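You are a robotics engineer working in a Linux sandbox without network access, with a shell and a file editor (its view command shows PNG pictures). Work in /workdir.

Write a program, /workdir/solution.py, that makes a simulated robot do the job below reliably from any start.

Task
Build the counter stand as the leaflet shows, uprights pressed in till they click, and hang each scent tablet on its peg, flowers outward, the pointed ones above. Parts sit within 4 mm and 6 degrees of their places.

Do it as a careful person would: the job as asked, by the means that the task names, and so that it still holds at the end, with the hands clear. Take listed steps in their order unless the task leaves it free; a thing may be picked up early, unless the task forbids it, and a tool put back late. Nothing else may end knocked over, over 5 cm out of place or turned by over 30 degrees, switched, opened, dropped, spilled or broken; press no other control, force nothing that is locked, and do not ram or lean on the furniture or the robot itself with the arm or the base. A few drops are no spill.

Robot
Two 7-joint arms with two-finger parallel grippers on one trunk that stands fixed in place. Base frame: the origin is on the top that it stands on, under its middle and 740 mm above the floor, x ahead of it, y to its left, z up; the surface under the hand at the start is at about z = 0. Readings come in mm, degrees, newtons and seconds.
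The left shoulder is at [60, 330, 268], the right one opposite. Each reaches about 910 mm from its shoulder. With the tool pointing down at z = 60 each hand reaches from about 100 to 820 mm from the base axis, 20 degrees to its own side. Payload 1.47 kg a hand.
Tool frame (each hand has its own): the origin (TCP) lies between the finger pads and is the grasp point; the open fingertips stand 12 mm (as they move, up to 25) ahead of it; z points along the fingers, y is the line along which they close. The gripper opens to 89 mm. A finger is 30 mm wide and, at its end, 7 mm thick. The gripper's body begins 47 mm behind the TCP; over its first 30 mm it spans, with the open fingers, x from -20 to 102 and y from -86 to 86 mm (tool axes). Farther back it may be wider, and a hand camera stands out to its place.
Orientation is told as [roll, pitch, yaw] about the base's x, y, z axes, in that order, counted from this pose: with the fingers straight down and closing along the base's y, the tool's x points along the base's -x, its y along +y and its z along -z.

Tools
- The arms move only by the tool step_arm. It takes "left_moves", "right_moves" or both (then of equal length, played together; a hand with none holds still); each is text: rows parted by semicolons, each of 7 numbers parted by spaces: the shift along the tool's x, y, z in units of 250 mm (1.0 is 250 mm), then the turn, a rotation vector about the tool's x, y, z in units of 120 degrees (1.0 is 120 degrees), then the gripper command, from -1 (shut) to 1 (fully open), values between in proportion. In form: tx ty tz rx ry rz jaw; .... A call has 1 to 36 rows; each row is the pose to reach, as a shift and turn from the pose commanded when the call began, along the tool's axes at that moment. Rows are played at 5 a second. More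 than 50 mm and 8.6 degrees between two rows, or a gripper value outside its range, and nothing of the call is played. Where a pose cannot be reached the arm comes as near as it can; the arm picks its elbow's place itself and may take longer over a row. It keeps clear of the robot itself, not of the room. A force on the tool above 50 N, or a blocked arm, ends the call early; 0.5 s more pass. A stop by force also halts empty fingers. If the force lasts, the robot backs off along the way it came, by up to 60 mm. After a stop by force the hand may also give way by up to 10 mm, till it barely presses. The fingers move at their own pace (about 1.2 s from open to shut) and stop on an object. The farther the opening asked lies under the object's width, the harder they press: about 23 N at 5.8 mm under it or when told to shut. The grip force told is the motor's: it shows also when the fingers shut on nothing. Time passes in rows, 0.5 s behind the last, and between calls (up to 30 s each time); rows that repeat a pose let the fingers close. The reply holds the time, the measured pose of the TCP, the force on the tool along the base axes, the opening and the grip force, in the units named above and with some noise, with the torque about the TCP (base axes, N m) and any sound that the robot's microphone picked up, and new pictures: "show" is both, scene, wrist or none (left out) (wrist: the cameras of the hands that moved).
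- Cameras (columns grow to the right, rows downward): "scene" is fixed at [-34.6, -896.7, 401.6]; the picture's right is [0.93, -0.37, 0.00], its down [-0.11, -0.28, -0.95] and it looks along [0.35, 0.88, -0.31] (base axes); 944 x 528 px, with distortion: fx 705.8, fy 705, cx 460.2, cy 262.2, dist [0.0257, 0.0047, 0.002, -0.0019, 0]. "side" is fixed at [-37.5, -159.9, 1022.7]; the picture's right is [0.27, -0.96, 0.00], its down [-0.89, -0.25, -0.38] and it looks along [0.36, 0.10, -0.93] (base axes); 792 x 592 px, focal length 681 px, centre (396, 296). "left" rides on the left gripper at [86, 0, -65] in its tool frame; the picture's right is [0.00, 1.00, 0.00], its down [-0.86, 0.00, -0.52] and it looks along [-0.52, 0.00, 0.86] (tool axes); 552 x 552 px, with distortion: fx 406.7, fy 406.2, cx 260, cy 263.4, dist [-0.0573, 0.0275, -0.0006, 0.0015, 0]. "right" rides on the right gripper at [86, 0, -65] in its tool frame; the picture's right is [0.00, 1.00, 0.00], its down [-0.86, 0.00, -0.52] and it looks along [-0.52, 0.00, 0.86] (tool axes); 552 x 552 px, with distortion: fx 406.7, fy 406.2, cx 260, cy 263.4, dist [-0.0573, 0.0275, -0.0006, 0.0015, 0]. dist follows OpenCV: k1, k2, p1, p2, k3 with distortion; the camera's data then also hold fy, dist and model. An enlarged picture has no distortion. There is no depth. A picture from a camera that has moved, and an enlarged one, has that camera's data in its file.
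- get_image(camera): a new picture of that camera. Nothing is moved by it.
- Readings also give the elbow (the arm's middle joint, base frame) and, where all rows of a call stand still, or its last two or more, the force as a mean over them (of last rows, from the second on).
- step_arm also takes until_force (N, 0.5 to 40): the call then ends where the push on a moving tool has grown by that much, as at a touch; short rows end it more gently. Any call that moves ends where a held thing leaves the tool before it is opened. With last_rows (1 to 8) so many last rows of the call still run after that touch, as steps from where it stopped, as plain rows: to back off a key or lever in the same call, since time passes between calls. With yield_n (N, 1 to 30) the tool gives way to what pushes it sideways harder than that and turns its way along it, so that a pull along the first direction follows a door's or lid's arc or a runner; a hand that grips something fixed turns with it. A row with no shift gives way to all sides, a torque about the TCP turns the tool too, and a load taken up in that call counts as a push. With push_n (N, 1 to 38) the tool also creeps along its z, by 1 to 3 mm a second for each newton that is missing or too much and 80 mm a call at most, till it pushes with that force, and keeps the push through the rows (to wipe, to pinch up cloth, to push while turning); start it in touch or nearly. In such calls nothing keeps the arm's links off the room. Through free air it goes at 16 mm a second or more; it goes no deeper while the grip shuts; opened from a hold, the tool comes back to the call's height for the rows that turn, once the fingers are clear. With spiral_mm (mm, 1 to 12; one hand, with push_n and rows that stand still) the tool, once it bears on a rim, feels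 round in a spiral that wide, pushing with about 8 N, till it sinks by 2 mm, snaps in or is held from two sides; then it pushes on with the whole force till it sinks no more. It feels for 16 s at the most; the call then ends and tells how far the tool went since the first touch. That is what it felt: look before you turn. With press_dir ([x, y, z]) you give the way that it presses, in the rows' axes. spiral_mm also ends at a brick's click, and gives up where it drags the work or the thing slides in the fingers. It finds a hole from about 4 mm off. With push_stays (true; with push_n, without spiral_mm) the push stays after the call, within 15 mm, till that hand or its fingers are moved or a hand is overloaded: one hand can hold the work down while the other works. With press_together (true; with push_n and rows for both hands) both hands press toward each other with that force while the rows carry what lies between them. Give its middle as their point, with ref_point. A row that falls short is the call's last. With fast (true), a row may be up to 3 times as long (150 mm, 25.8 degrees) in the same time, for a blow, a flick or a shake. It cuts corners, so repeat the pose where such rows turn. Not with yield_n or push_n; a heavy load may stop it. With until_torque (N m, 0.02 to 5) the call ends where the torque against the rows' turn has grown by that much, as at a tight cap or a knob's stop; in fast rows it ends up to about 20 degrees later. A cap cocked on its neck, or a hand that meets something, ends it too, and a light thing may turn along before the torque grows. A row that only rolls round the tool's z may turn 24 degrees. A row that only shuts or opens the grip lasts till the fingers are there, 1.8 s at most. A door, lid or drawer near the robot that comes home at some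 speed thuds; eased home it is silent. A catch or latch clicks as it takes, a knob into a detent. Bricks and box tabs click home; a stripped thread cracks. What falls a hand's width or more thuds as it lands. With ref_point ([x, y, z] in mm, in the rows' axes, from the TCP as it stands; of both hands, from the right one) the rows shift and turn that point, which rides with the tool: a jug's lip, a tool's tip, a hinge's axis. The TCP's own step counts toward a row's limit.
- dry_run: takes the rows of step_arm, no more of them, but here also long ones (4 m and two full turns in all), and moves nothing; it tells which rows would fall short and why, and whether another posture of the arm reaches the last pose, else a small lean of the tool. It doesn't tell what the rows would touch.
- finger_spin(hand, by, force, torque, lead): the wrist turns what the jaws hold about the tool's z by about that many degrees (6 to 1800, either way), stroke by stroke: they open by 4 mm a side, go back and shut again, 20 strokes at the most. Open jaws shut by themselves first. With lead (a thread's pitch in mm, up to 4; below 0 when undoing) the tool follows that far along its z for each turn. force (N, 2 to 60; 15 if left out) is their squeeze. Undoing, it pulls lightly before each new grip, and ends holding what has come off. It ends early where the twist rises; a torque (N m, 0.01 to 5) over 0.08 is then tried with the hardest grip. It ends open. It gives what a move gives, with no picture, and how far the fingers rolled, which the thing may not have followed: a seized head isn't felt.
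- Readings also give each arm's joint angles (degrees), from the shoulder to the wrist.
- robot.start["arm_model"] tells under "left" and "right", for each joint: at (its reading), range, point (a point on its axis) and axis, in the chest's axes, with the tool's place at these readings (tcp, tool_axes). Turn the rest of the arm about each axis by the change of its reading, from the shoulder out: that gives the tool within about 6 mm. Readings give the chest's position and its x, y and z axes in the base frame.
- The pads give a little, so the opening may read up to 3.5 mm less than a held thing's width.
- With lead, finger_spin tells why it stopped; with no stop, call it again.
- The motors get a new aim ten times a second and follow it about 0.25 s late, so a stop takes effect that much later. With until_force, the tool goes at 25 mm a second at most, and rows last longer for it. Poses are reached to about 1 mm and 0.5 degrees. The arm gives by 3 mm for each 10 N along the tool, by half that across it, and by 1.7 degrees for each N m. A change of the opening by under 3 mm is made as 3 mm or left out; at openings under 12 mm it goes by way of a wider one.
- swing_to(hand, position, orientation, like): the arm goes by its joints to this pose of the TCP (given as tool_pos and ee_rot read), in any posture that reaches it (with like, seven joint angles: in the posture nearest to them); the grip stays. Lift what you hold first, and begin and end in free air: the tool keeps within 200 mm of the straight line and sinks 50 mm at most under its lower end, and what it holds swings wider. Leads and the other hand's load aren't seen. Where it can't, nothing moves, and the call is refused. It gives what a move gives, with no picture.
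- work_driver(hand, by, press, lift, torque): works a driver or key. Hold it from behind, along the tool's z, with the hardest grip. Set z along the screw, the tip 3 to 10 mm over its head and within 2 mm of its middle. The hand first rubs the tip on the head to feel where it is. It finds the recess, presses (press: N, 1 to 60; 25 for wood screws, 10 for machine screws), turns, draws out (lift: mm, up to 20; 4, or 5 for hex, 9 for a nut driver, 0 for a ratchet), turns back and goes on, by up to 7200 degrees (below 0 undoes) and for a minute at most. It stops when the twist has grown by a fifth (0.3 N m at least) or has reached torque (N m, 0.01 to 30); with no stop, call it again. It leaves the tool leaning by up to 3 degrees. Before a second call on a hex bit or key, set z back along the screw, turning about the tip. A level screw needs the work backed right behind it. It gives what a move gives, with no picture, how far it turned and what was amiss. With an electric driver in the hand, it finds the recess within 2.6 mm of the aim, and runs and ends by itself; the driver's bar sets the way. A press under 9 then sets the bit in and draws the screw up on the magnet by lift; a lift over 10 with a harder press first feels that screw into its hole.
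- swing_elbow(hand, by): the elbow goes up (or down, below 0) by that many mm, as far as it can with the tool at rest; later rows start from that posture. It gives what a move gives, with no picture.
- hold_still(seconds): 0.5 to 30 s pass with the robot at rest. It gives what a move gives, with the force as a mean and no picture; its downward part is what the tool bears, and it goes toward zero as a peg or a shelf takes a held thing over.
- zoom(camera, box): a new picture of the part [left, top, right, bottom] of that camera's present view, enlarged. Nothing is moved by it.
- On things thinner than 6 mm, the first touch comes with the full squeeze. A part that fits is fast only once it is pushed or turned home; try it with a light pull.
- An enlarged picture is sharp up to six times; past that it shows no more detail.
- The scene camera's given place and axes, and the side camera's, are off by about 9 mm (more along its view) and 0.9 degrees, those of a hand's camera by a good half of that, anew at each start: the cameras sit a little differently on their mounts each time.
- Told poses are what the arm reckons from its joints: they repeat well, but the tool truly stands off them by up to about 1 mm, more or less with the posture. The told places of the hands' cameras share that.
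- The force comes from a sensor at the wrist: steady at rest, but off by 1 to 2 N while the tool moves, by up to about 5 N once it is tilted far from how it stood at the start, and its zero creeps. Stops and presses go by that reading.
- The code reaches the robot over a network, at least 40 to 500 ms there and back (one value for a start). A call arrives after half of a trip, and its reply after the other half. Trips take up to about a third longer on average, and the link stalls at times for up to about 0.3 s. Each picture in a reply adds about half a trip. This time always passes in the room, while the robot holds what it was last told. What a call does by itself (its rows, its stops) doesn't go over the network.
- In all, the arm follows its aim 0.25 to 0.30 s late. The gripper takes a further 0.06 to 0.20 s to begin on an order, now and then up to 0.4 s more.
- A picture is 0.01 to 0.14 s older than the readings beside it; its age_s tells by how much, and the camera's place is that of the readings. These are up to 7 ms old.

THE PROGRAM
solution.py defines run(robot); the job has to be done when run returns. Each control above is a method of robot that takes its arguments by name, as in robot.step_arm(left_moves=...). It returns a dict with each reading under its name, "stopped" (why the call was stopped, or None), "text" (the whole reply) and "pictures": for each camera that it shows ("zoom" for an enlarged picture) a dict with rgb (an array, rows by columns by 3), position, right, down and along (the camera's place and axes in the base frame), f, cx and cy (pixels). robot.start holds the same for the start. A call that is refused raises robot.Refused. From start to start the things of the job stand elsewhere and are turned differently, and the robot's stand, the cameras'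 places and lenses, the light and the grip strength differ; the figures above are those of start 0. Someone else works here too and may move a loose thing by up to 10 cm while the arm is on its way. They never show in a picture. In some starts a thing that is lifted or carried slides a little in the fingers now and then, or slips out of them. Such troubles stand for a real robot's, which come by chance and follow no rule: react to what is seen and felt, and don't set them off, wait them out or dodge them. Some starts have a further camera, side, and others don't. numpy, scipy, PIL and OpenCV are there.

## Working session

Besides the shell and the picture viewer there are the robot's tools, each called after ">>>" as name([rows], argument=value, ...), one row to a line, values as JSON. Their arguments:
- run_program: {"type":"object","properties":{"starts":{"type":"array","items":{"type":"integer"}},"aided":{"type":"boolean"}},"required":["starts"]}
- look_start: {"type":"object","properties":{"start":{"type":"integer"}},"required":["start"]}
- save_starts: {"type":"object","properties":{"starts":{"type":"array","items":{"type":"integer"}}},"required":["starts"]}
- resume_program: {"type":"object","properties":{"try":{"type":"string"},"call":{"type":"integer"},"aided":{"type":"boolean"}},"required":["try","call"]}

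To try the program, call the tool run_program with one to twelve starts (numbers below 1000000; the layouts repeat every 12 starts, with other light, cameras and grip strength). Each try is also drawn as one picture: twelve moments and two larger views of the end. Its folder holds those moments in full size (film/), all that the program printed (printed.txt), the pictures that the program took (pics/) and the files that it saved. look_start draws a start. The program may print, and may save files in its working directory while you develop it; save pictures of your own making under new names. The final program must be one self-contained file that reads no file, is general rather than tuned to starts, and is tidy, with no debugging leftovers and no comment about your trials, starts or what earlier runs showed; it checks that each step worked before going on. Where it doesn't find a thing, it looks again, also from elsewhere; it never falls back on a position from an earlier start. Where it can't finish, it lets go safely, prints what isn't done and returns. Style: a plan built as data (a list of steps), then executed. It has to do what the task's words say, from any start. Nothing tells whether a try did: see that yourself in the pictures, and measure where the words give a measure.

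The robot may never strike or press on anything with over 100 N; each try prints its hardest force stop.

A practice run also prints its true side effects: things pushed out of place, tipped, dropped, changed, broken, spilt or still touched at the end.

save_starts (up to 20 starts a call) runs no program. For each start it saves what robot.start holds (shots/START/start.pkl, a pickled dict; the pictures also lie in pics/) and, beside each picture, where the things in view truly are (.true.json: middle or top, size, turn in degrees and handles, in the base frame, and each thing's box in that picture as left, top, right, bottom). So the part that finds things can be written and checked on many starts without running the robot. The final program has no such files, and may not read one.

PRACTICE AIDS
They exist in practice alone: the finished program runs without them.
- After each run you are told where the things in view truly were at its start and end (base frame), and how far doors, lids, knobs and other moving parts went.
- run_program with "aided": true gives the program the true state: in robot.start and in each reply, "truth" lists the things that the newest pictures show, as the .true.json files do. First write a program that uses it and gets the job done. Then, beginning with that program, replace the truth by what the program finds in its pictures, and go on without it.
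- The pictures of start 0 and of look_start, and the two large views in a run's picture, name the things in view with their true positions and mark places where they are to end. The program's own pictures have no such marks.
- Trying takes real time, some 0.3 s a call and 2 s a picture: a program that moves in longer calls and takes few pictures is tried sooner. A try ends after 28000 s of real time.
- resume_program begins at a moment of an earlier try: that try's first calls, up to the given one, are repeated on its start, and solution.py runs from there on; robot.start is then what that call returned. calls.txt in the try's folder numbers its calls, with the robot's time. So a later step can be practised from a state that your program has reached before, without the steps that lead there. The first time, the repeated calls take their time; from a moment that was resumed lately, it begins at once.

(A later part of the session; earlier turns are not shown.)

```bash
cd /workdir; mkdir -p dev; cat > dev/mini.py <<'EOF'
import numpy as np, cv2, pickle
from scipy.spatial.transform import Rotation as Rot, Slerp
R0=np.diag([-1.,1,-1])
def rpy(r,p,y): return Rot.from_euler('xyz',[r,p,y],degrees=True).as_matrix()@R0
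class Mini:
    def __init__(s,robot):
        s.r=robot; s.last=robot.start; s.jaw={'left':1,'right':1}
    def pose(s,h):
        return np.array(s.last[h+'_tool_pos'],float), rpy(*s.last[h+'_ee_rot'])
    def go(s,h,p,R=None,jaw=None,step=40,astep=8,show='none',hold=1,**kw):
        p0,Ra=s.pose(h)
        if R is None: R=Ra
        if jaw is not None: s.jaw[h]=jaw
        d=Ra.T@(np.array(p,float)-p0); rv=Rot.from_matrix(Ra.T@R).as_rotvec(degrees=True)
        n=int(max(1,np.ceil(np.linalg.norm(d)/step),np.ceil(np.linalg.norm(rv)/astep)))
        n=min(n,36-hold)
        rows=[list(d*k/n/250)+list(rv*k/n/120)+[s.jaw[h]] for k in list(range(1,n+1))+[n]*hold]
        s.last=s.r.step_arm(**{h+'_moves':';'.join(' '.join('%.5f'%v for v in r) for r in rows)},show=show,**kw)
        L=s.last
        print(h,'t',L['time_s'],'pos',L[h+'_tool_pos'],L[h+'_ee_rot'],'F',L[h+'_contact_force'],'w',L[h+'_grip_width'],'q',L[h+'_joint angles'],L['stopped'])
        return s.last
EOF
cat dev/mini.py > solution.py; cat >> solution.py <<'EOF'
def run(robot):
    m=Mini(robot)
    print([a for a in dir(robot) if not a.startswith('_')])
    print(robot.start.get('truth'))
    m.go('left',[400,250,400],rpy(0,0,0))
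    # look at the leaflet with the right hand
    r=m.go('right',[330,-200,300],rpy(0,-25,0),show='wrist')
    print(r['text'])
    z=robot.zoom(camera='right',box=[0,0,276,276]); print(z['text']); print({k:v for k,v in z['pictures']['zoom'].items() if k!='rgb'},z['pictures']['zoom']['rgb'].shape, z.keys())
    for box in ([620,130,800,300],[740,160,944,340],[570,220,740,400],[670,290,900,480]):
        z=robot.zoom(camera='scene',box=box)
    r=m.go('right',[330,-350,200],rpy(0,0,0),show='wrist')
    r=m.go('right',[250,-350,150],rpy(0,-20,0),show='wrist')
    r=m.go('right',[330,-350,300],rpy(0,0,0))
    r=m.go('left',[400,230,330],rpy(0,0,0),show='wrist')
    r=m.go('left',[500,100,150],rpy(0,0,0),show='wrist')
    print(robot.hold_still(seconds=1)['text'])
    print(robot.dry_run(left_moves='0 0 -0.4 0 0 0.5 1')['text'])
EOF
```

```text
(no output)
```

>>> run_program(starts=[0], aided=true)

```text
start 0: the program ran to its end; ended at 18 s after 14 calls; force stops 0; side effects: none; picture: runs/002_start0/film.png
truly, at the start (base frame, mm): marble stand base middle [354.0, -73.0, 12.0], turned -87.0 degrees; plain peg rail middle [145.0, -10.0, 11.0], turned -81.0 degrees; arched scent tablet middle [266.0, -389.0, 37.0], turned -99.0 degrees; arched scent tablet middle [171.0, -306.0, 37.0], turned -99.0 degrees; arched scent tablet middle [329.0, -330.0, 37.0], turned -99.0 degrees; arched scent tablet middle [212.0, -381.0, 37.0], turned -99.0 degrees; slotted peg rail middle [527.0, 98.0, 11.0], turned -78.0 degrees; pointed scent tablet middle [160.0, -373.0, 37.0], turned -99.0 degrees; pointed scent tablet middle [318.0, -398.0, 37.0], turned -99.0 degrees; pointed scent tablet middle [223.0, -314.0, 37.0], turned -99.0 degrees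; pointed scent tablet middle [276.0, -322.0, 37.0], turned -99.0 degrees; header sign middle [214.0, 229.0, 31.0], turned -112.0 degrees; short upright middle [341.0, 262.0, 65.0], turned -93.0 degrees; short upright middle [338.0, 206.0, 65.0], turned -93.0 degrees; tall upright middle [391.0, 259.0, 107.0], turned -93.0 degrees; tall upright middle [388.0, 203.0, 107.0], turned -93.0 degrees
truly, at the end (base frame, mm): marble stand base middle [354.0, -73.0, 12.0], turned -87.0 degrees; plain peg rail middle [145.0, -10.0, 11.0], turned -81.0 degrees; arched scent tablet middle [266.0, -389.0, 37.0], turned -99.0 degrees; arched scent tablet middle [171.0, -306.0, 37.0], turned -99.0 degrees; arched scent tablet middle [329.0, -330.0, 37.0], turned -99.0 degrees; arched scent tablet middle [212.0, -381.0, 37.0], turned -99.0 degrees; slotted peg rail middle [527.0, 98.0, 11.0], turned -78.0 degrees; pointed scent tablet middle [160.0, -373.0, 37.0], turned -99.0 degrees; pointed scent tablet middle [318.0, -398.0, 37.0], turned -99.0 degrees; pointed scent tablet middle [223.0, -314.0, 37.0], turned -99.0 degrees; pointed scent tablet middle [276.0, -322.0, 37.0], turned -99.0 degrees; header sign middle [214.0, 229.0, 31.0], turned -112.0 degrees; short upright middle [341.0, 262.0, 65.0], turned -93.0 degrees; short upright middle [338.0, 206.0, 65.0], turned -93.0 degrees; tall upright middle [391.0, 259.0, 107.0], turned -93.0 degrees; tall upright middle [388.0, 203.0, 107.0], turned -93.0 degrees
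[0.02, -0.05, 0.0]
left_grip_width: 88.7
left_finger_force: 0.1
left_joint angles: [35.8, -24.4, -16.5, 111.1, -6.8, 92.4, -159.6]
left_elbow: [7.9, 386.0, 556.0]
right_tool_pos: [330.0, -200.3, 299.7]
right_ee_rot: [0.0, -25.1, -0.1]
right_contact_force: [-0.1, 0.1, 0.1]
right_moment: [-0.01, -0.01, 0.0]
right_grip_width: 88.7
right_finger_force: 0.2
right_joint angles: [55.4, -57.1, -13.6, 153.3, -31.8, 67.5, -125.4]
right_elbow: [-54.2, -516.7, 470.1]
right joints allow a turn about the tool's z of: [360.0, -80.0]
chest position: [-0.1, 0.0, 267.9]
chest axes: [[1.0, 0.0, 0.0], [0.0, 1.0, 0.0], [0.0, 0.0, 1.0]]
1.94 times; it has an f, cx and cy of its own
{'position': array([ 223.7, -200.3,  322.2]), 'right': array([ 1.4e-03,  1.0e+00, -5.0e-04]), 'down': array([ 5.563e-01, -4.000e-04,  8.310e-01]), 'along': array([ 0.831 , -0.0015, -0.5563]), 'f': 788.4, 'cx': 520.9, 'cy': 526.7, 'age_s': 0.042} (552, 552, 3) dict_keys(['stopped', 'text', '1.94 times; it has an f, cx and cy of its own', 'truth', 'pictures'])
right t 7.8 pos [330.0, -350.0, 199.6] [0.1, 0.2, -0.1] F [-0.1, 0.0, 0.0] w 88.7 q [48.6, -56.2, -43.9, 153.0, -36.0, 77.2, -150.2] None
right t 9.5 pos [256.5, -349.8, 154.3] [0.1, -18.7, 0.0] F [-0.1, -0.1, -0.1] w 88.7 q [37.2, -116.1, -44.9, 181.4, -56.0, 100.0, -145.3] None
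right t 11.6 pos [331.3, -349.3, 300.3] [0.1, 0.3, 0.0] F [-0.1, 0.1, -0.1] w 88.7 q [69.2, -66.8, -40.9, 136.2, -37.7, 101.5, -138.4] None
left t 13.1 pos [399.5, 229.8, 330.0] [0.0, 0.0, -0.1] F [-0.3, -0.2, 0.1] w 88.7 q [36.1, -25.4, -15.5, 123.6, -6.7, 81.0, -157.0] None
left t 15.6 pos [500.6, 100.5, 149.7] [0.0, 0.0, 0.0] F [-0.1, -0.3, 0.1] w 88.7 q [39.7, 10.5, -12.7, 117.9, 2.9, 52.0, -154.6] None
time_s: 17.6
left_tool_pos: [500.6, 100.6, 149.7]
left_ee_rot: [0.0, 0.0, 0.0]
left_contact_force: [-0.2, -0.2, 0.0]
left_mean force: [-0.11, -0.2, 0.01]
left_moment: [0.03, -0.04, 0.0]
left_grip_width: 88.7
left_finger_force: 0.0
left_joint angles: [39.7, 10.4, -12.7, 117.9, 2.9, 51.9, -154.6]
left_elbow: [147.2, 272.9, 547.1]
right_tool_pos: [331.1, -349.4, 300.0]
right_ee_rot: [0.1, 0.2, 0.0]
right_contact_force: [0.1, 0.0, -0.2]
right_mean force: [0.04, 0.03, -0.17]
right_moment: [0.0, 0.0, -0.02]
right_grip_width: 88.7
right_finger_force: 0.0
right_joint angles: [69.1, -66.9, -40.9, 136.2, -37.7, 101.5, -138.4]
right_elbow: [2.0, -580.0, 419.0]
chest position: [-0.1, 0.0, 267.9]
chest axes: [[1.0, 0.0, 0.0], [0.0, 1.0, 0.0], [0.0, 0.0, 1.0]]
every row is in reach
```

```bash
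cd /workdir; ls -R runs/002_start0; cat runs/002_start0/calls.txt | cut -c1-200; head -c 1500 runs/002_start0/printed.txt; python3 -c "
import cv2,glob,numpy as np
fs=sorted(glob.glob('runs/002_start0/pics/*.png'))
for f in fs: print(f,cv2.imread(f).shape)
"
```

```text
runs/002_start0:
calls.txt
film
film.png
pics
printed.txt
solution.py

runs/002_start0/film:
00_0s.png
01_0s.png
02_5s.png
03_5s.png
04_5s.png
05_12s.png
06_12s.png
07_18s.png
08_18s.png
09_18s.png
10_18s.png
11_18s.png

runs/002_start0/pics:
000_left.json
000_left.png
000_right.json
000_right.png
000_scene.json
000_scene.png
000_side.json
000_side.png
002_right.json
002_right.png
003_zoom.json
003_zoom.png
004_zoom.json
004_zoom.png
005_zoom.json
005_zoom.png
006_zoom.json
006_zoom.png
008_zoom.json
008_zoom.png
009_right.json
009_right.png
010_right.json
010_right.png
013_left.json
013_left.png
014_left.json
014_left.png
1 1.9 s step_arm
2 3.8 s step_arm
3 4.2 s zoom
4 4.6 s zoom
5 4.9 s zoom
6 5.3 s zoom
7 5.6 s zoom
8 7.8 s step_arm
9 9.5 s step_arm
10 11.6 s step_arm
11 13.1 s step_arm
12 15.6 s step_arm
13 17.6 s hold_still
14 17.8 s dry_run
['Refused', 'start']
[{'name': 'marble stand base', 'centre': [354.0, -73.0, 12.0], 'size': [310.0, 120.0, 24.0], 'yaw': -87.0, 'tilt': 0, 'foot_top_z': [0.0, 24.0]}, {'name': 'plain peg rail', 'centre': [145.0, -10.0, 11.0], 'size': [300.0, 44.0, 22.0], 'yaw': -81.0, 'tilt': 0, 'foot_top_z': [0.0, 22.0]}, {'name': 'arched scent tablet', 'centre': [266.0, -389.0, 37.0], 'size': [42.0, 10.0, 62.0], 'yaw': -99.0, 'tilt': 0, 'foot_top_z': [6.0, 68.0]}, {'name': 'arched scent tablet', 'centre': [171.0, -306.0, 37.0], 'size': [42.0, 10.0, 62.0], 'yaw': -99.0, 'tilt': 0, 'foot_top_z': [6.0, 68.0]}, {'name': 'arched scent tablet', 'centre': [329.0, -330.0, 37.0], 'size':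 [42.0, 10.0, 62.0], 'yaw': -99.0, 'tilt': 0, 'foot_top_z': [6.0, 68.0]}, {'name': 'arched scent tablet', 'centre': [212.0, -381.0, 37.0], 'size': [42.0, 10.0, 62.0], 'yaw': -99.0, 'tilt': 0, 'foot_top_z': [6.0, 68.0]}, {'name': 'slotted peg rail', 'centre': [527.0, 98.0, 11.0], 'size': [300.0, 44.0, 22.0], 'yaw': -78.0, 'tilt': 0, 'foot_top_z': [0.0, 22.0]}, {'name': 'pointed scent tablet', 'centre': [160.0, -373.0, 37.0], 'size': [42.0, 10.0, 62.0], 'yaw': -99.0, 'tilt': 0, 'foot_top_z': [6.0, 68.0]}, {'name': 'pointed scent tablet', 'centre': [318.0, -398.0, 37.0], 'size': [42.0, 10.0, 62.0], 'yaw': -99.0, 'tilt': 0, 'foot_top_z': [6.0, 68.0]}, {'name': 'pointed scent tablet', 'centre': [223.0, -314.0, 37.0], 'size': [42.0, 10.0, 62.0], 'yaw': -99.0, 'tilt': 0, 'foot_top_z': [6.0, 68.0]}, {'name': 'pointed scent truns/002_start0/pics/000_left.png (552, 552, 3)
runs/002_start0/pics/000_right.png (552, 552, 3)
runs/002_start0/pics/000_scene.png (528, 944, 3)
runs/002_start0/pics/000_side.png (592, 792, 3)
runs/002_start0/pics/002_right.png (552, 552, 3)
runs/002_start0/pics/003_zoom.png (552, 552, 3)
runs/002_start0/pics/004_zoom.png (523, 944, 3)
runs/002_start0/pics/005_zoom.png (523, 944, 3)
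runs/002_start0/pics/006_zoom.png (523, 944, 3)
runs/002_start0/pics/008_zoom.png (523, 944, 3)
runs/002_start0/pics/009_right.png (552, 552, 3)
runs/002_start0/pics/010_right.png (552, 552, 3)
runs/002_start0/pics/013_left.png (552, 552, 3)
runs/002_start0/pics/014_left.png (552, 552, 3)
```

```bash
cd /workdir; python3 -c "
import cv2,glob,numpy as np
P='runs/002_start0/pics/'
a=[cv2.imread(P+f'{n}_zoom.png') for n in ('004','005','006','008')]
cv2.imwrite('tmp/a.png',np.vstack([np.hstack(a[:2]),np.hstack(a[2:])]))
a=[cv2.imread(P+f'{n}.png') for n in ('002_right','009_right','010_right','013_left','014_left','003_zoom')]
cv2.imwrite('tmp/b.png',np.vstack([np.hstack(a[:3]),np.hstack(a[3:])]))
"
```

```text
(no output)
```

View /workdir/tmp/a.png

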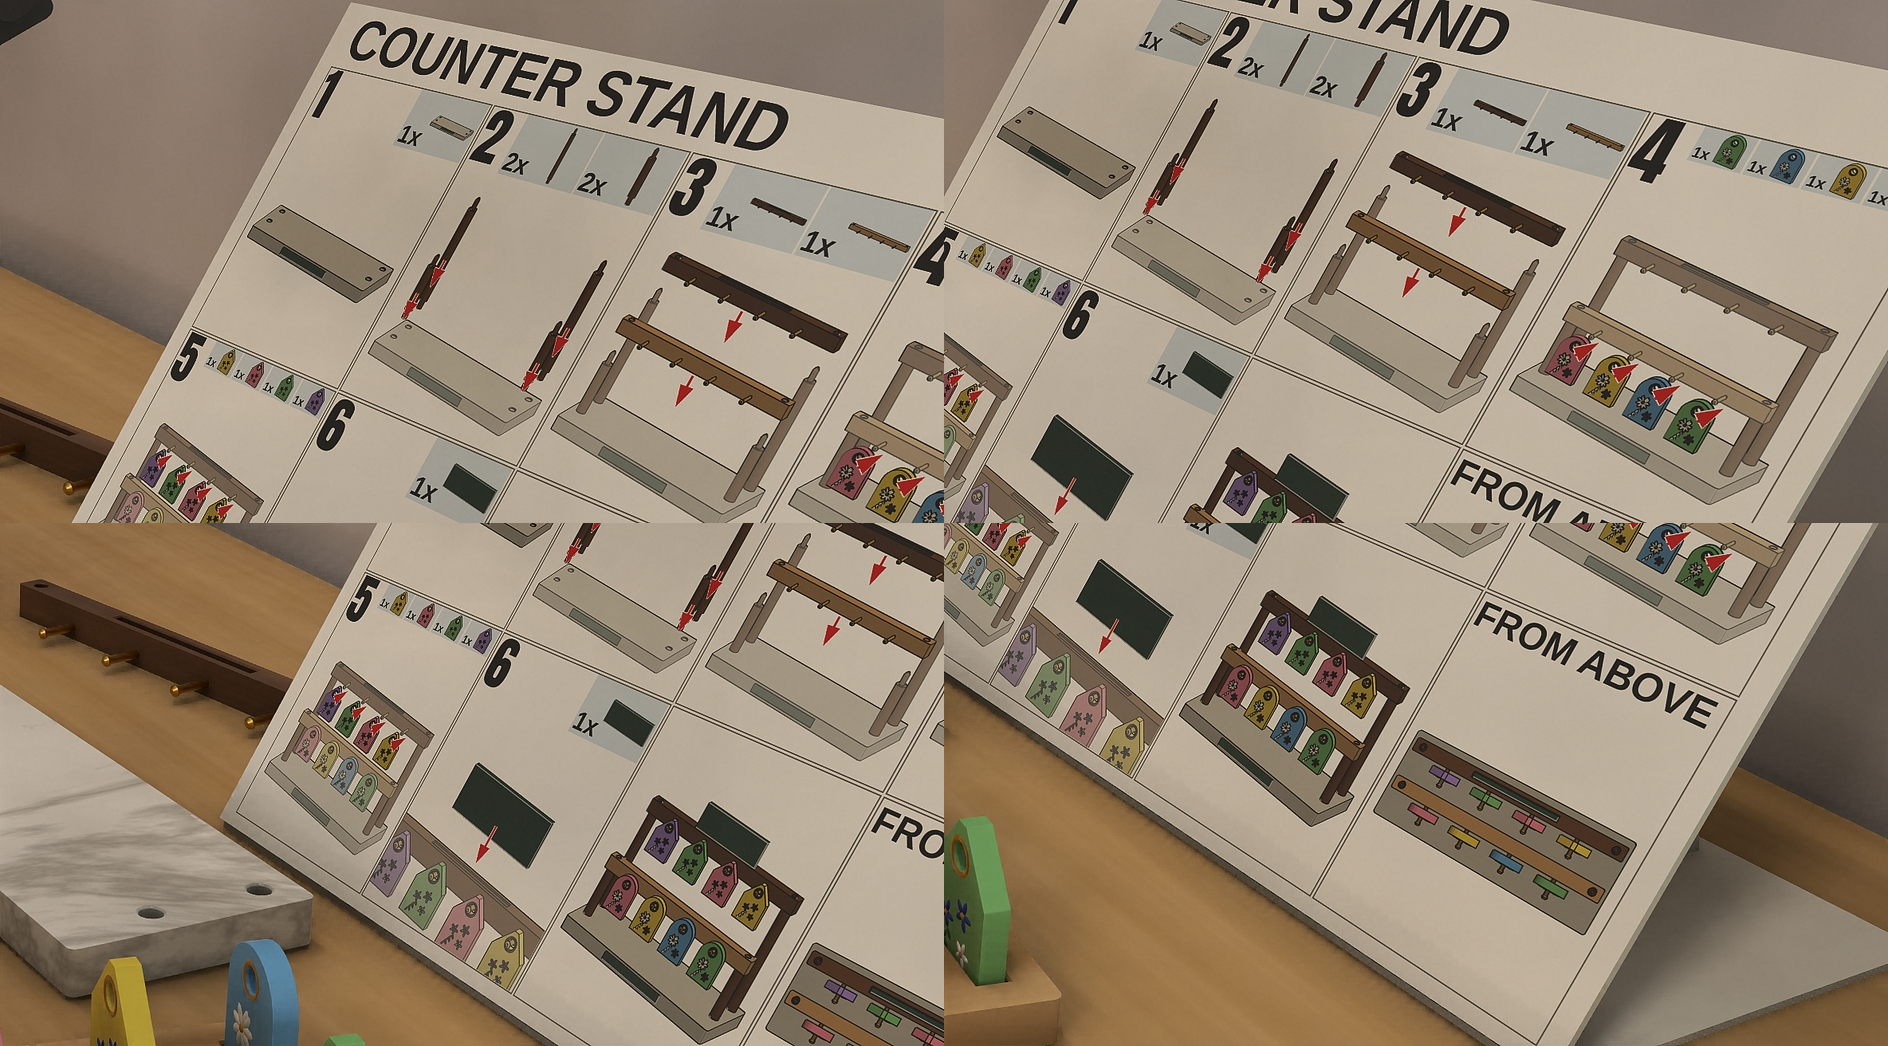

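View /workdir/tmp/b.png

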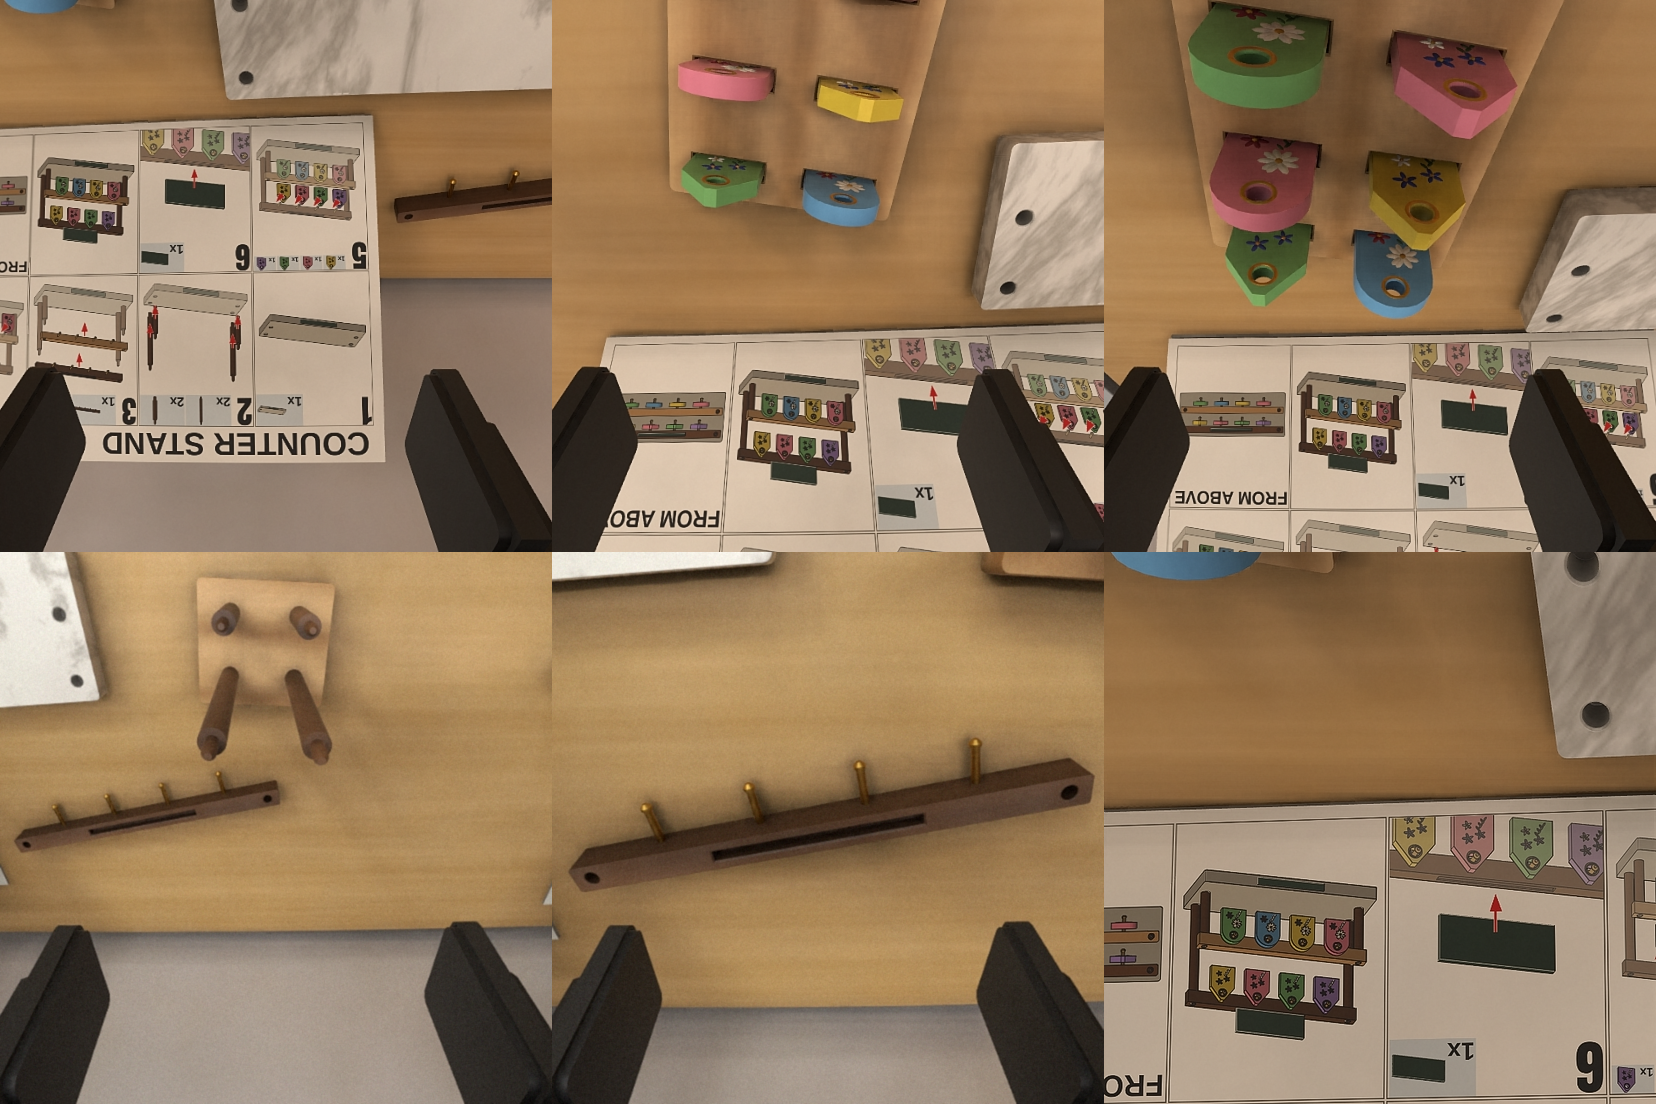

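View /workdir/runs/002_start0/film.png

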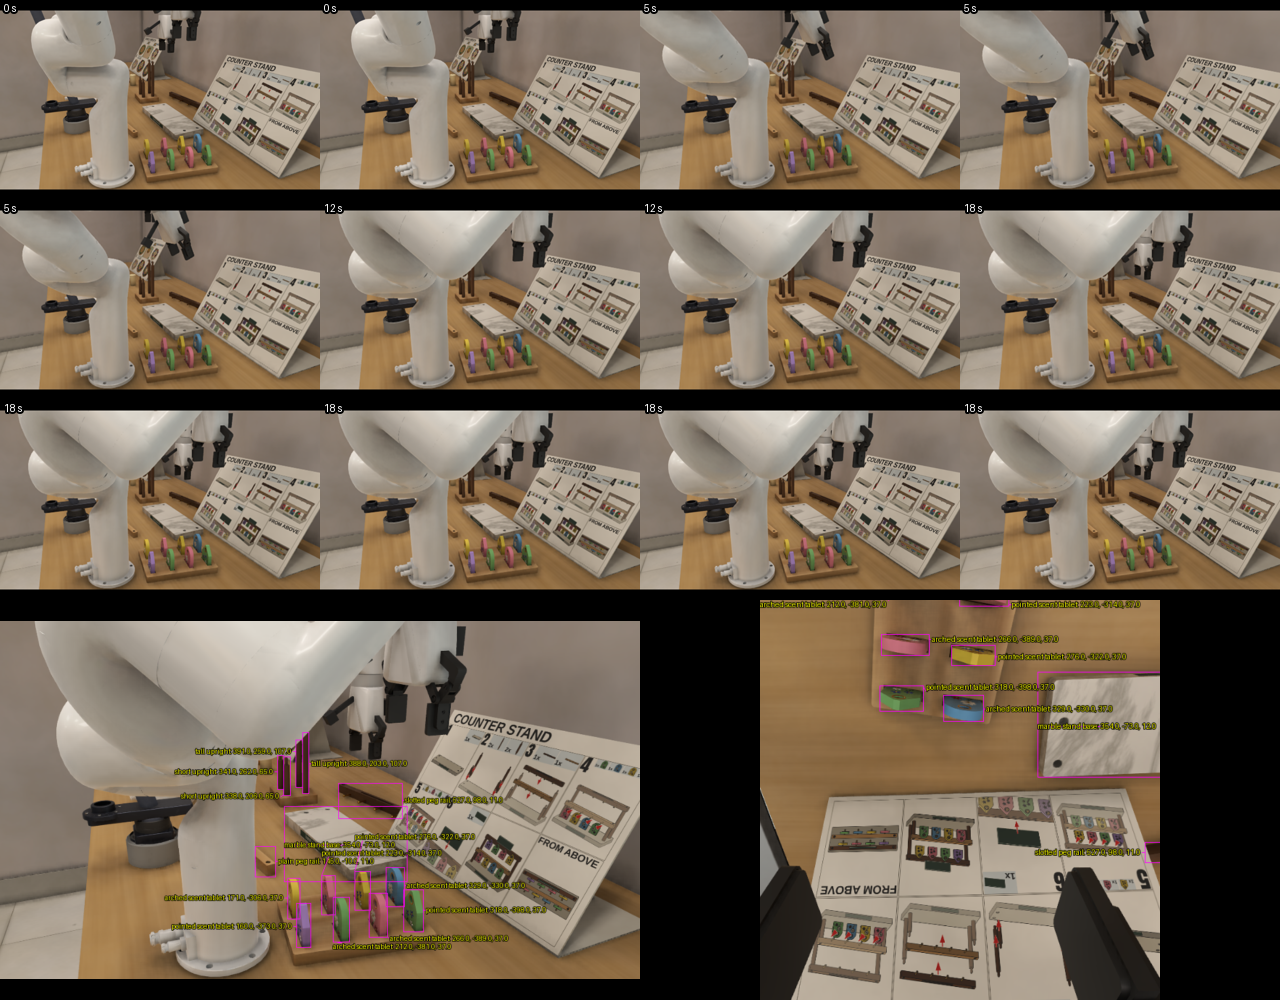

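```bash
cd /workdir; cat dev/mini.py > solution.py; cat >> solution.py <<'EOF'
CAM=np.array([86,0,-65.]); AL=np.array([-0.5175,0,0.8557])
def run(robot):
    m=Mini(robot)
    log=[]
    def keep(tag,r,cam):
        p=r['pictures'][cam]; log.append(dict(tag=tag,pic=p,state={k:v for k,v in m.last.items() if k not in('pictures','text')}))
    def view(h,target,dist,R,tag,zooms=()):
        p=np.array(target,float)-R@(CAM+AL*dist)
        r=m.go(h,p,R,show='wrist',hold=3); keep(tag,r,h)
        for b in zooms: keep(tag+'_z',robot.zoom(camera=h,box=b),'zoom')
    C=[[168,171,352,355]]
    m.go('left',[350,350,380],rpy(0,0,0))
    for (r,p,y,d) in [(0,10,0,420),(0,20,45,400),(0,25,90,400),(0,0,60,420),(15,20,-40,420),(-15,30,0,380)]:
        view('right',[365,-73,24],d,rpy(r,p,y),'base_r')
    # leaflet, from above panel
    view('right',[495,-425,60],260,rpy(0,-10,0),'leaf',[[110,120,410,420]])
    view('right',[495,-325,60],260,rpy(0,-10,0),'leaf',[[110,120,410,420]])
    view('right',[320,-360,45],200,rpy(0,-15,0),'tabs',[[110,120,410,420]])
    view('right',[320,-360,45],200,rpy(0,25,0),'tabs',[[110,120,410,420]])
    view('right',[250,-350,45],330,rpy(0,30,0),'tabs')
    m.go('right',[350,-350,380],rpy(0,0,0))
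    m.go('left',[350,100,380],rpy(0,0,0))
    for (r,p,y,d) in [(0,10,0,420),(0,20,-45,400),(0,25,-90,400),(0,0,-60,420),(-15,20,40,420),(15,30,0,380)]:
        view('left',[365,-73,24],d,rpy(r,p,y),'base_l')
    m.go('left',[350,100,330],rpy(0,0,0))
    view('left',[527,98,22],330,rpy(0,20,0),'rail',[[20,140,280,400],[260,140,520,400]])
    m.go('left',[350,100,330],rpy(0,0,0))
    view('left',[145,-10,22],330,rpy(0,45,0),'rail2',[[20,140,280,400],[260,140,520,400]])
    view('left',[214,229,30],330,rpy(0,45,0),'sign',C)
    m.go('left',[350,100,380],rpy(0,0,0))
    m.go('left',[365,0,200],rpy(0,0,90))
    view('left',[365,230,120],330,rpy(0,-25,90),'upr',[[110,20,410,320],[110,220,410,520]])
    m.go('left',[365,0,330],rpy(0,0,90))
    pickle.dump(log,open('log.pkl','wb'))
EOF
```

```text
(no output)
```

>>> run_program(starts=[0])

```text
start 0: the program ran to its end; ended at 85 s after 40 calls; force stops 0; side effects: none; picture: runs/003_start0/film.png
truly, at the start (base frame, mm): marble stand base middle [354.0, -73.0, 12.0], turned -87.0 degrees; plain peg rail middle [145.0, -10.0, 11.0], turned -81.0 degrees; arched scent tablet middle [266.0, -389.0, 37.0], turned -99.0 degrees; arched scent tablet middle [171.0, -306.0, 37.0], turned -99.0 degrees; arched scent tablet middle [329.0, -330.0, 37.0], turned -99.0 degrees; arched scent tablet middle [212.0, -381.0, 37.0], turned -99.0 degrees; slotted peg rail middle [527.0, 98.0, 11.0], turned -78.0 degrees; pointed scent tablet middle [160.0, -373.0, 37.0], turned -99.0 degrees; pointed scent tablet middle [318.0, -398.0, 37.0], turned -99.0 degrees; pointed scent tablet middle [223.0, -314.0, 37.0], turned -99.0 degrees; pointed scent tablet middle [276.0, -322.0, 37.0], turned -99.0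 degrees; header sign middle [214.0, 229.0, 31.0], turned -112.0 degrees; short upright middle [341.0, 262.0, 65.0], turned -93.0 degrees; short upright middle [338.0, 206.0, 65.0], turned -93.0 degrees; tall upright middle [391.0, 259.0, 107.0], turned -93.0 degrees; tall upright middle [388.0, 203.0, 107.0], turned -93.0 degrees
truly, at the end (base frame, mm): marble stand base middle [354.0, -73.0, 12.0], turned -87.0 degrees; plain peg rail middle [145.0, -10.0, 11.0], turned -81.0 degrees; arched scent tablet middle [266.0, -389.0, 37.0], turned -99.0 degrees; arched scent tablet middle [171.0, -306.0, 37.0], turned -99.0 degrees; arched scent tablet middle [329.0, -330.0, 37.0], turned -99.0 degrees; arched scent tablet middle [212.0, -381.0, 37.0], turned -99.0 degrees; slotted peg rail middle [527.0, 98.0, 11.0], turned -78.0 degrees; pointed scent tablet middle [160.0, -373.0, 37.0], turned -99.0 degrees; pointed scent tablet middle [318.0, -398.0, 37.0], turned -99.0 degrees; pointed scent tablet middle [223.0, -314.0, 37.0], turned -99.0 degrees; pointed scent tablet middle [276.0, -322.0, 37.0], turned -99.0 degrees; header sign middle [214.0, 229.0, 31.0], turned -112.0 degrees; short upright middle [342.0, 262.0, 65.0], turned -93.0 degrees; short upright middle [339.0, 206.0, 65.0], turned -93.0 degrees; tall upright middle [385.0, 247.0, 107.0], turned -81.0 degrees; tall upright middle [388.0, 203.0, 107.0], turned -93.0 degrees
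8.1, -168.1] None
right t 37.9 pos [284.9, -349.8, 274.9] [0.1, 30.1, -0.1] F [0.1, -0.1, -0.1] w 88.7 q [55.3, -36.5, -46.3, 130.0, -15.1, 106.4, -158.6] None
right t 39.8 pos [349.9, -349.7, 381.1] [0.1, 0.0, -0.1] F [0.2, -0.2, 0.0] w 88.7 q [52.5, -46.4, -32.5, 121.4, -23.1, 99.2, -155.1] None
left t 42.4 pos [349.9, 99.6, 380.2] [0.0, 0.0, -0.1] F [-0.4, -0.1, 0.0] w 88.7 q [40.3, -20.0, -1.4, 112.0, -0.5, 88.0, -141.1] None
left t 44.9 pos [287.0, -72.6, 336.6] [-0.1, 9.8, 0.1] F [-0.2, -0.2, 0.0] w 88.7 q [47.3, 1.1, 9.1, 97.3, 8.1, 87.0, -124.3] None
left t 47.6 pos [351.5, -59.8, 325.9] [-0.3, 20.4, -45.1] F [-0.3, 0.0, 0.0] w 88.7 q [43.5, 21.4, 11.2, 71.7, -0.5, 107.4, -170.4] None
left t 49.9 pos [364.4, -76.6, 326.1] [0.2, 24.2, -83.8] F [-0.2, -0.1, 0.6] w 88.7 q [27.3, 72.4, 122.2, 55.3, -90.8, 150.3, -175.4] None
left t 52.5 pos [298.0, 39.6, 318.0] [0.5, 0.1, -60.2] F [-0.5, -0.1, -0.1] w 88.7 q [-1.5, 96.2, 144.5, 112.7, -70.0, 142.5, -122.4] None
left t 56.9 pos [296.6, -30.9, 336.3] [-15.1, 20.4, 40.3] F [0.1, -0.4, 0.1] w 88.7 q [-11.3, 100.6, 140.7, 120.3, -75.3, 113.7, -27.1] None
left t 59.4 pos [378.5, -122.5, 303.4] [10.8, 27.4, 6.1] F [-0.4, 0.0, 0.3] w 88.7 q [35.6, 69.1, 115.5, 21.0, -77.8, 137.9, -101.3] None
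left t 62.0 pos [350.2, 100.0, 329.9] [0.2, -0.2, -0.1] F [-0.1, -0.4, -0.1] w 88.7 q [-22.8, 87.7, 138.9, 112.7, -63.8, 133.0, -78.8] None
left t 64.4 pos [522.2, 98.2, 255.3] [-0.2, 20.0, 0.1] F [-0.4, -0.2, 0.1] w 88.7 q [-14.3, 87.9, 126.7, 71.7, -77.5, 134.6, -110.2] None
left t 67.4 pos [349.8, 100.3, 330.1] [0.1, -0.1, 0.1] F [0.0, 0.2, -0.1] w 88.7 q [-22.8, 87.8, 139.0, 112.8, -63.6, 133.0, -78.4] None
left t 70.0 pos [238.0, -10.0, 235.9] [0.0, 45.2, 0.0] F [0.1, -0.3, 0.4] w 88.7 q [-16.3, 100.6, 115.6, 109.2, -43.6, 109.0, -69.8] None
left t 73.8 pos [308.3, 228.9, 244.2] [0.1, 44.9, 0.0] F [-0.1, -0.3, 0.5] w 88.7 q [-52.4, 97.6, 116.9, 115.3, -32.6, 128.4, -87.6] None
left t 76.5 pos [350.3, 99.9, 380.2] [-0.1, -0.1, -0.2] F [-0.4, -0.3, -0.1] w 88.7 q [-34.3, 68.8, 133.8, 105.9, -52.2, 121.3, -89.0] None
left t 80.0 pos [364.9, 0.3, 199.6] [0.3, -0.1, 90.3] F [-0.4, -0.1, 0.0] w 88.7 q [-32.5, 59.6, 103.8, 119.1, -56.8, 86.3, -0.5] None
left t 82.2 pos [364.4, 61.3, 281.9] [-0.2, -24.8, 89.9] F [-0.3, -0.2, -0.1] w 88.7 q [-23.3, 44.7, 101.9, 102.1, -46.7, 114.1, -7.2] None
left t 85.0 pos [365.3, -0.4, 329.8] [0.0, 0.0, 90.1] F [-0.4, -0.2, 0.0] w 88.7 q [-30.0, 51.9, 113.6, 102.6, -47.0, 99.9, -5.1] None
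```

```bash
cd /workdir; head -20 runs/003_start0/printed.txt; cat > dev/mont.py <<'EOF'
import cv2,numpy as np,sys
def montage(ims,cols,out,scale=1.0):
    ims=[cv2.resize(i,None,fx=scale,fy=scale,interpolation=cv2.INTER_AREA) if scale!=1 else i for i in ims]
    H=max(i.shape[0] for i in ims);W=max(i.shape[1] for i in ims)
    ims=[cv2.copyMakeBorder(i,0,H-i.shape[0],0,W-i.shape[1],cv2.BORDER_CONSTANT) for i in ims]
    while len(ims)%cols: ims.append(np.zeros_like(ims[0]))
    cv2.imwrite(out,np.vstack([np.hstack(ims[k:k+cols]) for k in range(0,len(ims),cols)]))
if __name__=='__main__':
    out,cols,scale=sys.argv[1],int(sys.argv[2]),float(sys.argv[3])
    ims=[]
    for f in sys.argv[4:]:
        im=cv2.imread(f); cv2.putText(im,f.split('/')[-1][:-4],(5,22),0,0.7,(0,255,255),2); ims.append(im)
    montage(ims,cols,out,scale)
EOF
python3 -c "
import pickle,sys,cv2
sys.path.insert(0,'dev')
from mont import *
L=pickle.load(open('runs/003_start0/log.pkl','rb'))
print([(i,l['tag']) for i,l in enumerate(L)])
montage([l['pic']['rgb'][...,::-1].copy() for l in L if l['tag'].endswith('_z')],4,'tmp/a.png',0.85)
montage([l['pic']['rgb'][...,::-1].copy() for l in L if not l['tag'].endswith('_z')],7,'tmp/b.png',0.45)
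"
```

```text
left t 2.3 pos [349.4, 350.4, 380.0] [0.0, 0.0, 0.0] F [-0.1, -0.3, -0.3] w 88.7 q [30.4, -39.1, -21.6, 122.7, -13.4, 94.2, -167.6] None
right t 4.6 pos [286.9, -73.1, 336.9] [0.0, 10.0, -0.1] F [-0.2, 0.1, -0.2] w 88.7 q [69.4, -22.2, -20.7, 118.6, 0.0, 88.7, -129.4] None
right t 8.4 pos [351.5, -86.4, 325.7] [0.1, 20.1, 45.1] F [-0.2, -0.1, -0.2] w 88.7 q [143.9, -43.3, -73.1, 98.7, -31.3, 112.7, -150.4] None
right t 11.1 pos [365.2, -65.5, 326.9] [-0.3, 24.8, 89.7] F [-0.1, -0.1, -0.1] w 88.7 q [168.9, -65.3, -62.7, 92.4, -59.8, 138.3, -175.2] None
right t 13.7 pos [299.7, -186.3, 318.4] [0.1, 0.1, 60.2] F [-0.1, 0.1, -0.1] w 88.7 q [133.2, -86.3, -38.4, 128.6, -48.9, 124.8, -143.2] None
right t 18.1 pos [296.8, -115.0, 336.3] [14.7, 19.8, -40.0] F [0.1, -0.4, -0.1] w 88.7 q [110.9, -76.9, -44.8, 135.6, -37.3, 86.0, -56.7] None
right t 22.7 pos [394.6, -6.0, 297.4] [-14.7, 30.0, -0.2] F [0.2, -0.1, -0.1] w 88.7 q [40.2, 27.9, -0.4, 68.0, 7.7, 116.4, -142.5] None
right t 26.5 pos [421.5, -424.7, 206.7] [0.0, -10.2, 0.4] F [0.0, 0.1, 0.0] w 88.7 q [29.7, -33.2, -42.6, 146.0, -25.6, 52.0, -175.7] None
right t 29.0 pos [420.0, -325.0, 206.3] [0.1, -9.7, -0.1] F [0.1, -0.2, 0.1] w 88.7 q [37.9, -33.1, -34.6, 148.3, -24.3, 52.3, -159.8] None
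right t 31.9 pos [276.1, -359.9, 143.0] [-0.3, -15.1, 0.1] F [0.2, -0.2, 0.0] w 88.7 q [16.8, -82.3, -36.0, 180.6, -41.1, 67.6, -161.6] None
right t 35.1 pos [348.7, -360.5, 149.1] [0.1, 25.0, 0.0] F [0.3, -0.2, -0.1] w 88.7 q [65.9, -20.5, -67.3, 137.0, -17.4, 78.1, -168.1] None
right t 37.9 pos [284.9, -349.8, 274.9] [0.1, 30.1, -0.1] F [0.1, -0.1, -0.1] w 88.7 q [55.3, -36.5, -46.3, 130.0, -15.1, 106.4, -158.6] None
right t 39.8 pos [349.9, -349.7, 381.1] [0.1, 0.0, -0.1] F [0.2, -0.2, 0.0] w 88.7 q [52.5, -46.4, -32.5, 121.4, -23.1, 99.2, -155.1] None
left t 42.4 pos [349.9, 99.6, 380.2] [0.0, 0.0, -0.1] F [-0.4, -0.1, 0.0] w 88.7 q [40.3, -20.0, -1.4, 112.0, -0.5, 88.0, -141.1] None
left t 44.9 pos [287.0, -72.6, 336.6] [-0.1, 9.8, 0.1] F [-0.2, -0.2, 0.0] w 88.7 q [47.3, 1.1, 9.1, 97.3, 8.1, 87.0, -124.3] None
left t 47.6 pos [351.5, -59.8, 325.9] [-0.3, 20.4, -45.1] F [-0.3, 0.0, 0.0] w 88.7 q [43.5, 21.4, 11.2, 71.7, -0.5, 107.4, -170.4] None
left t 49.9 pos [364.4, -76.6, 326.1] [0.2, 24.2, -83.8] F [-0.2, -0.1, 0.6] w 88.7 q [27.3, 72.4, 122.2, 55.3, -90.8, 150.3, -175.4] None
left t 52.5 pos [298.0, 39.6, 318.0] [0.5, 0.1, -60.2] F [-0.5, -0.1, -0.1] w 88.7 q [-1.5, 96.2, 144.5, 112.7, -70.0, 142.5, -122.4] None
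left t 56.9 pos [296.6, -30.9, 336.3] [-15.1, 20.4, 40.3] F [0.1, -0.4, 0.1] w 88.7 q [-11.3, 100.6, 140.7, 120.3, -75.3, 113.7, -27.1] None
left t 59.4 pos [378.5, -122.5, 303.4] [10.8, 27.4, 6.1] F [-0.4, 0.0, 0.3] w 88.7 q [35.6, 69.1, 115.5, 21.0, -77.8, 137.9, -101.3] None
[(0, 'base_r'), (1, 'base_r'), (2, 'base_r'), (3, 'base_r'), (4, 'base_r'), (5, 'base_r'), (6, 'leaf'), (7, 'leaf_z'), (8, 'leaf'), (9, 'leaf_z'), (10, 'tabs'), (11, 'tabs_z'), (12, 'tabs'), (13, 'tabs_z'), (14, 'tabs'), (15, 'base_l'), (16, 'base_l'), (17, 'base_l'), (18, 'base_l'), (19, 'base_l'), (20, 'base_l'), (21, 'rail'), (22, 'rail_z'), (23, 'rail_z'), (24, 'rail2'), (25, 'rail2_z'), (26, 'rail2_z'), (27, 'sign'), (28, 'sign_z'), (29, 'upr'), (30, 'upr_z'), (31, 'upr_z')]
```

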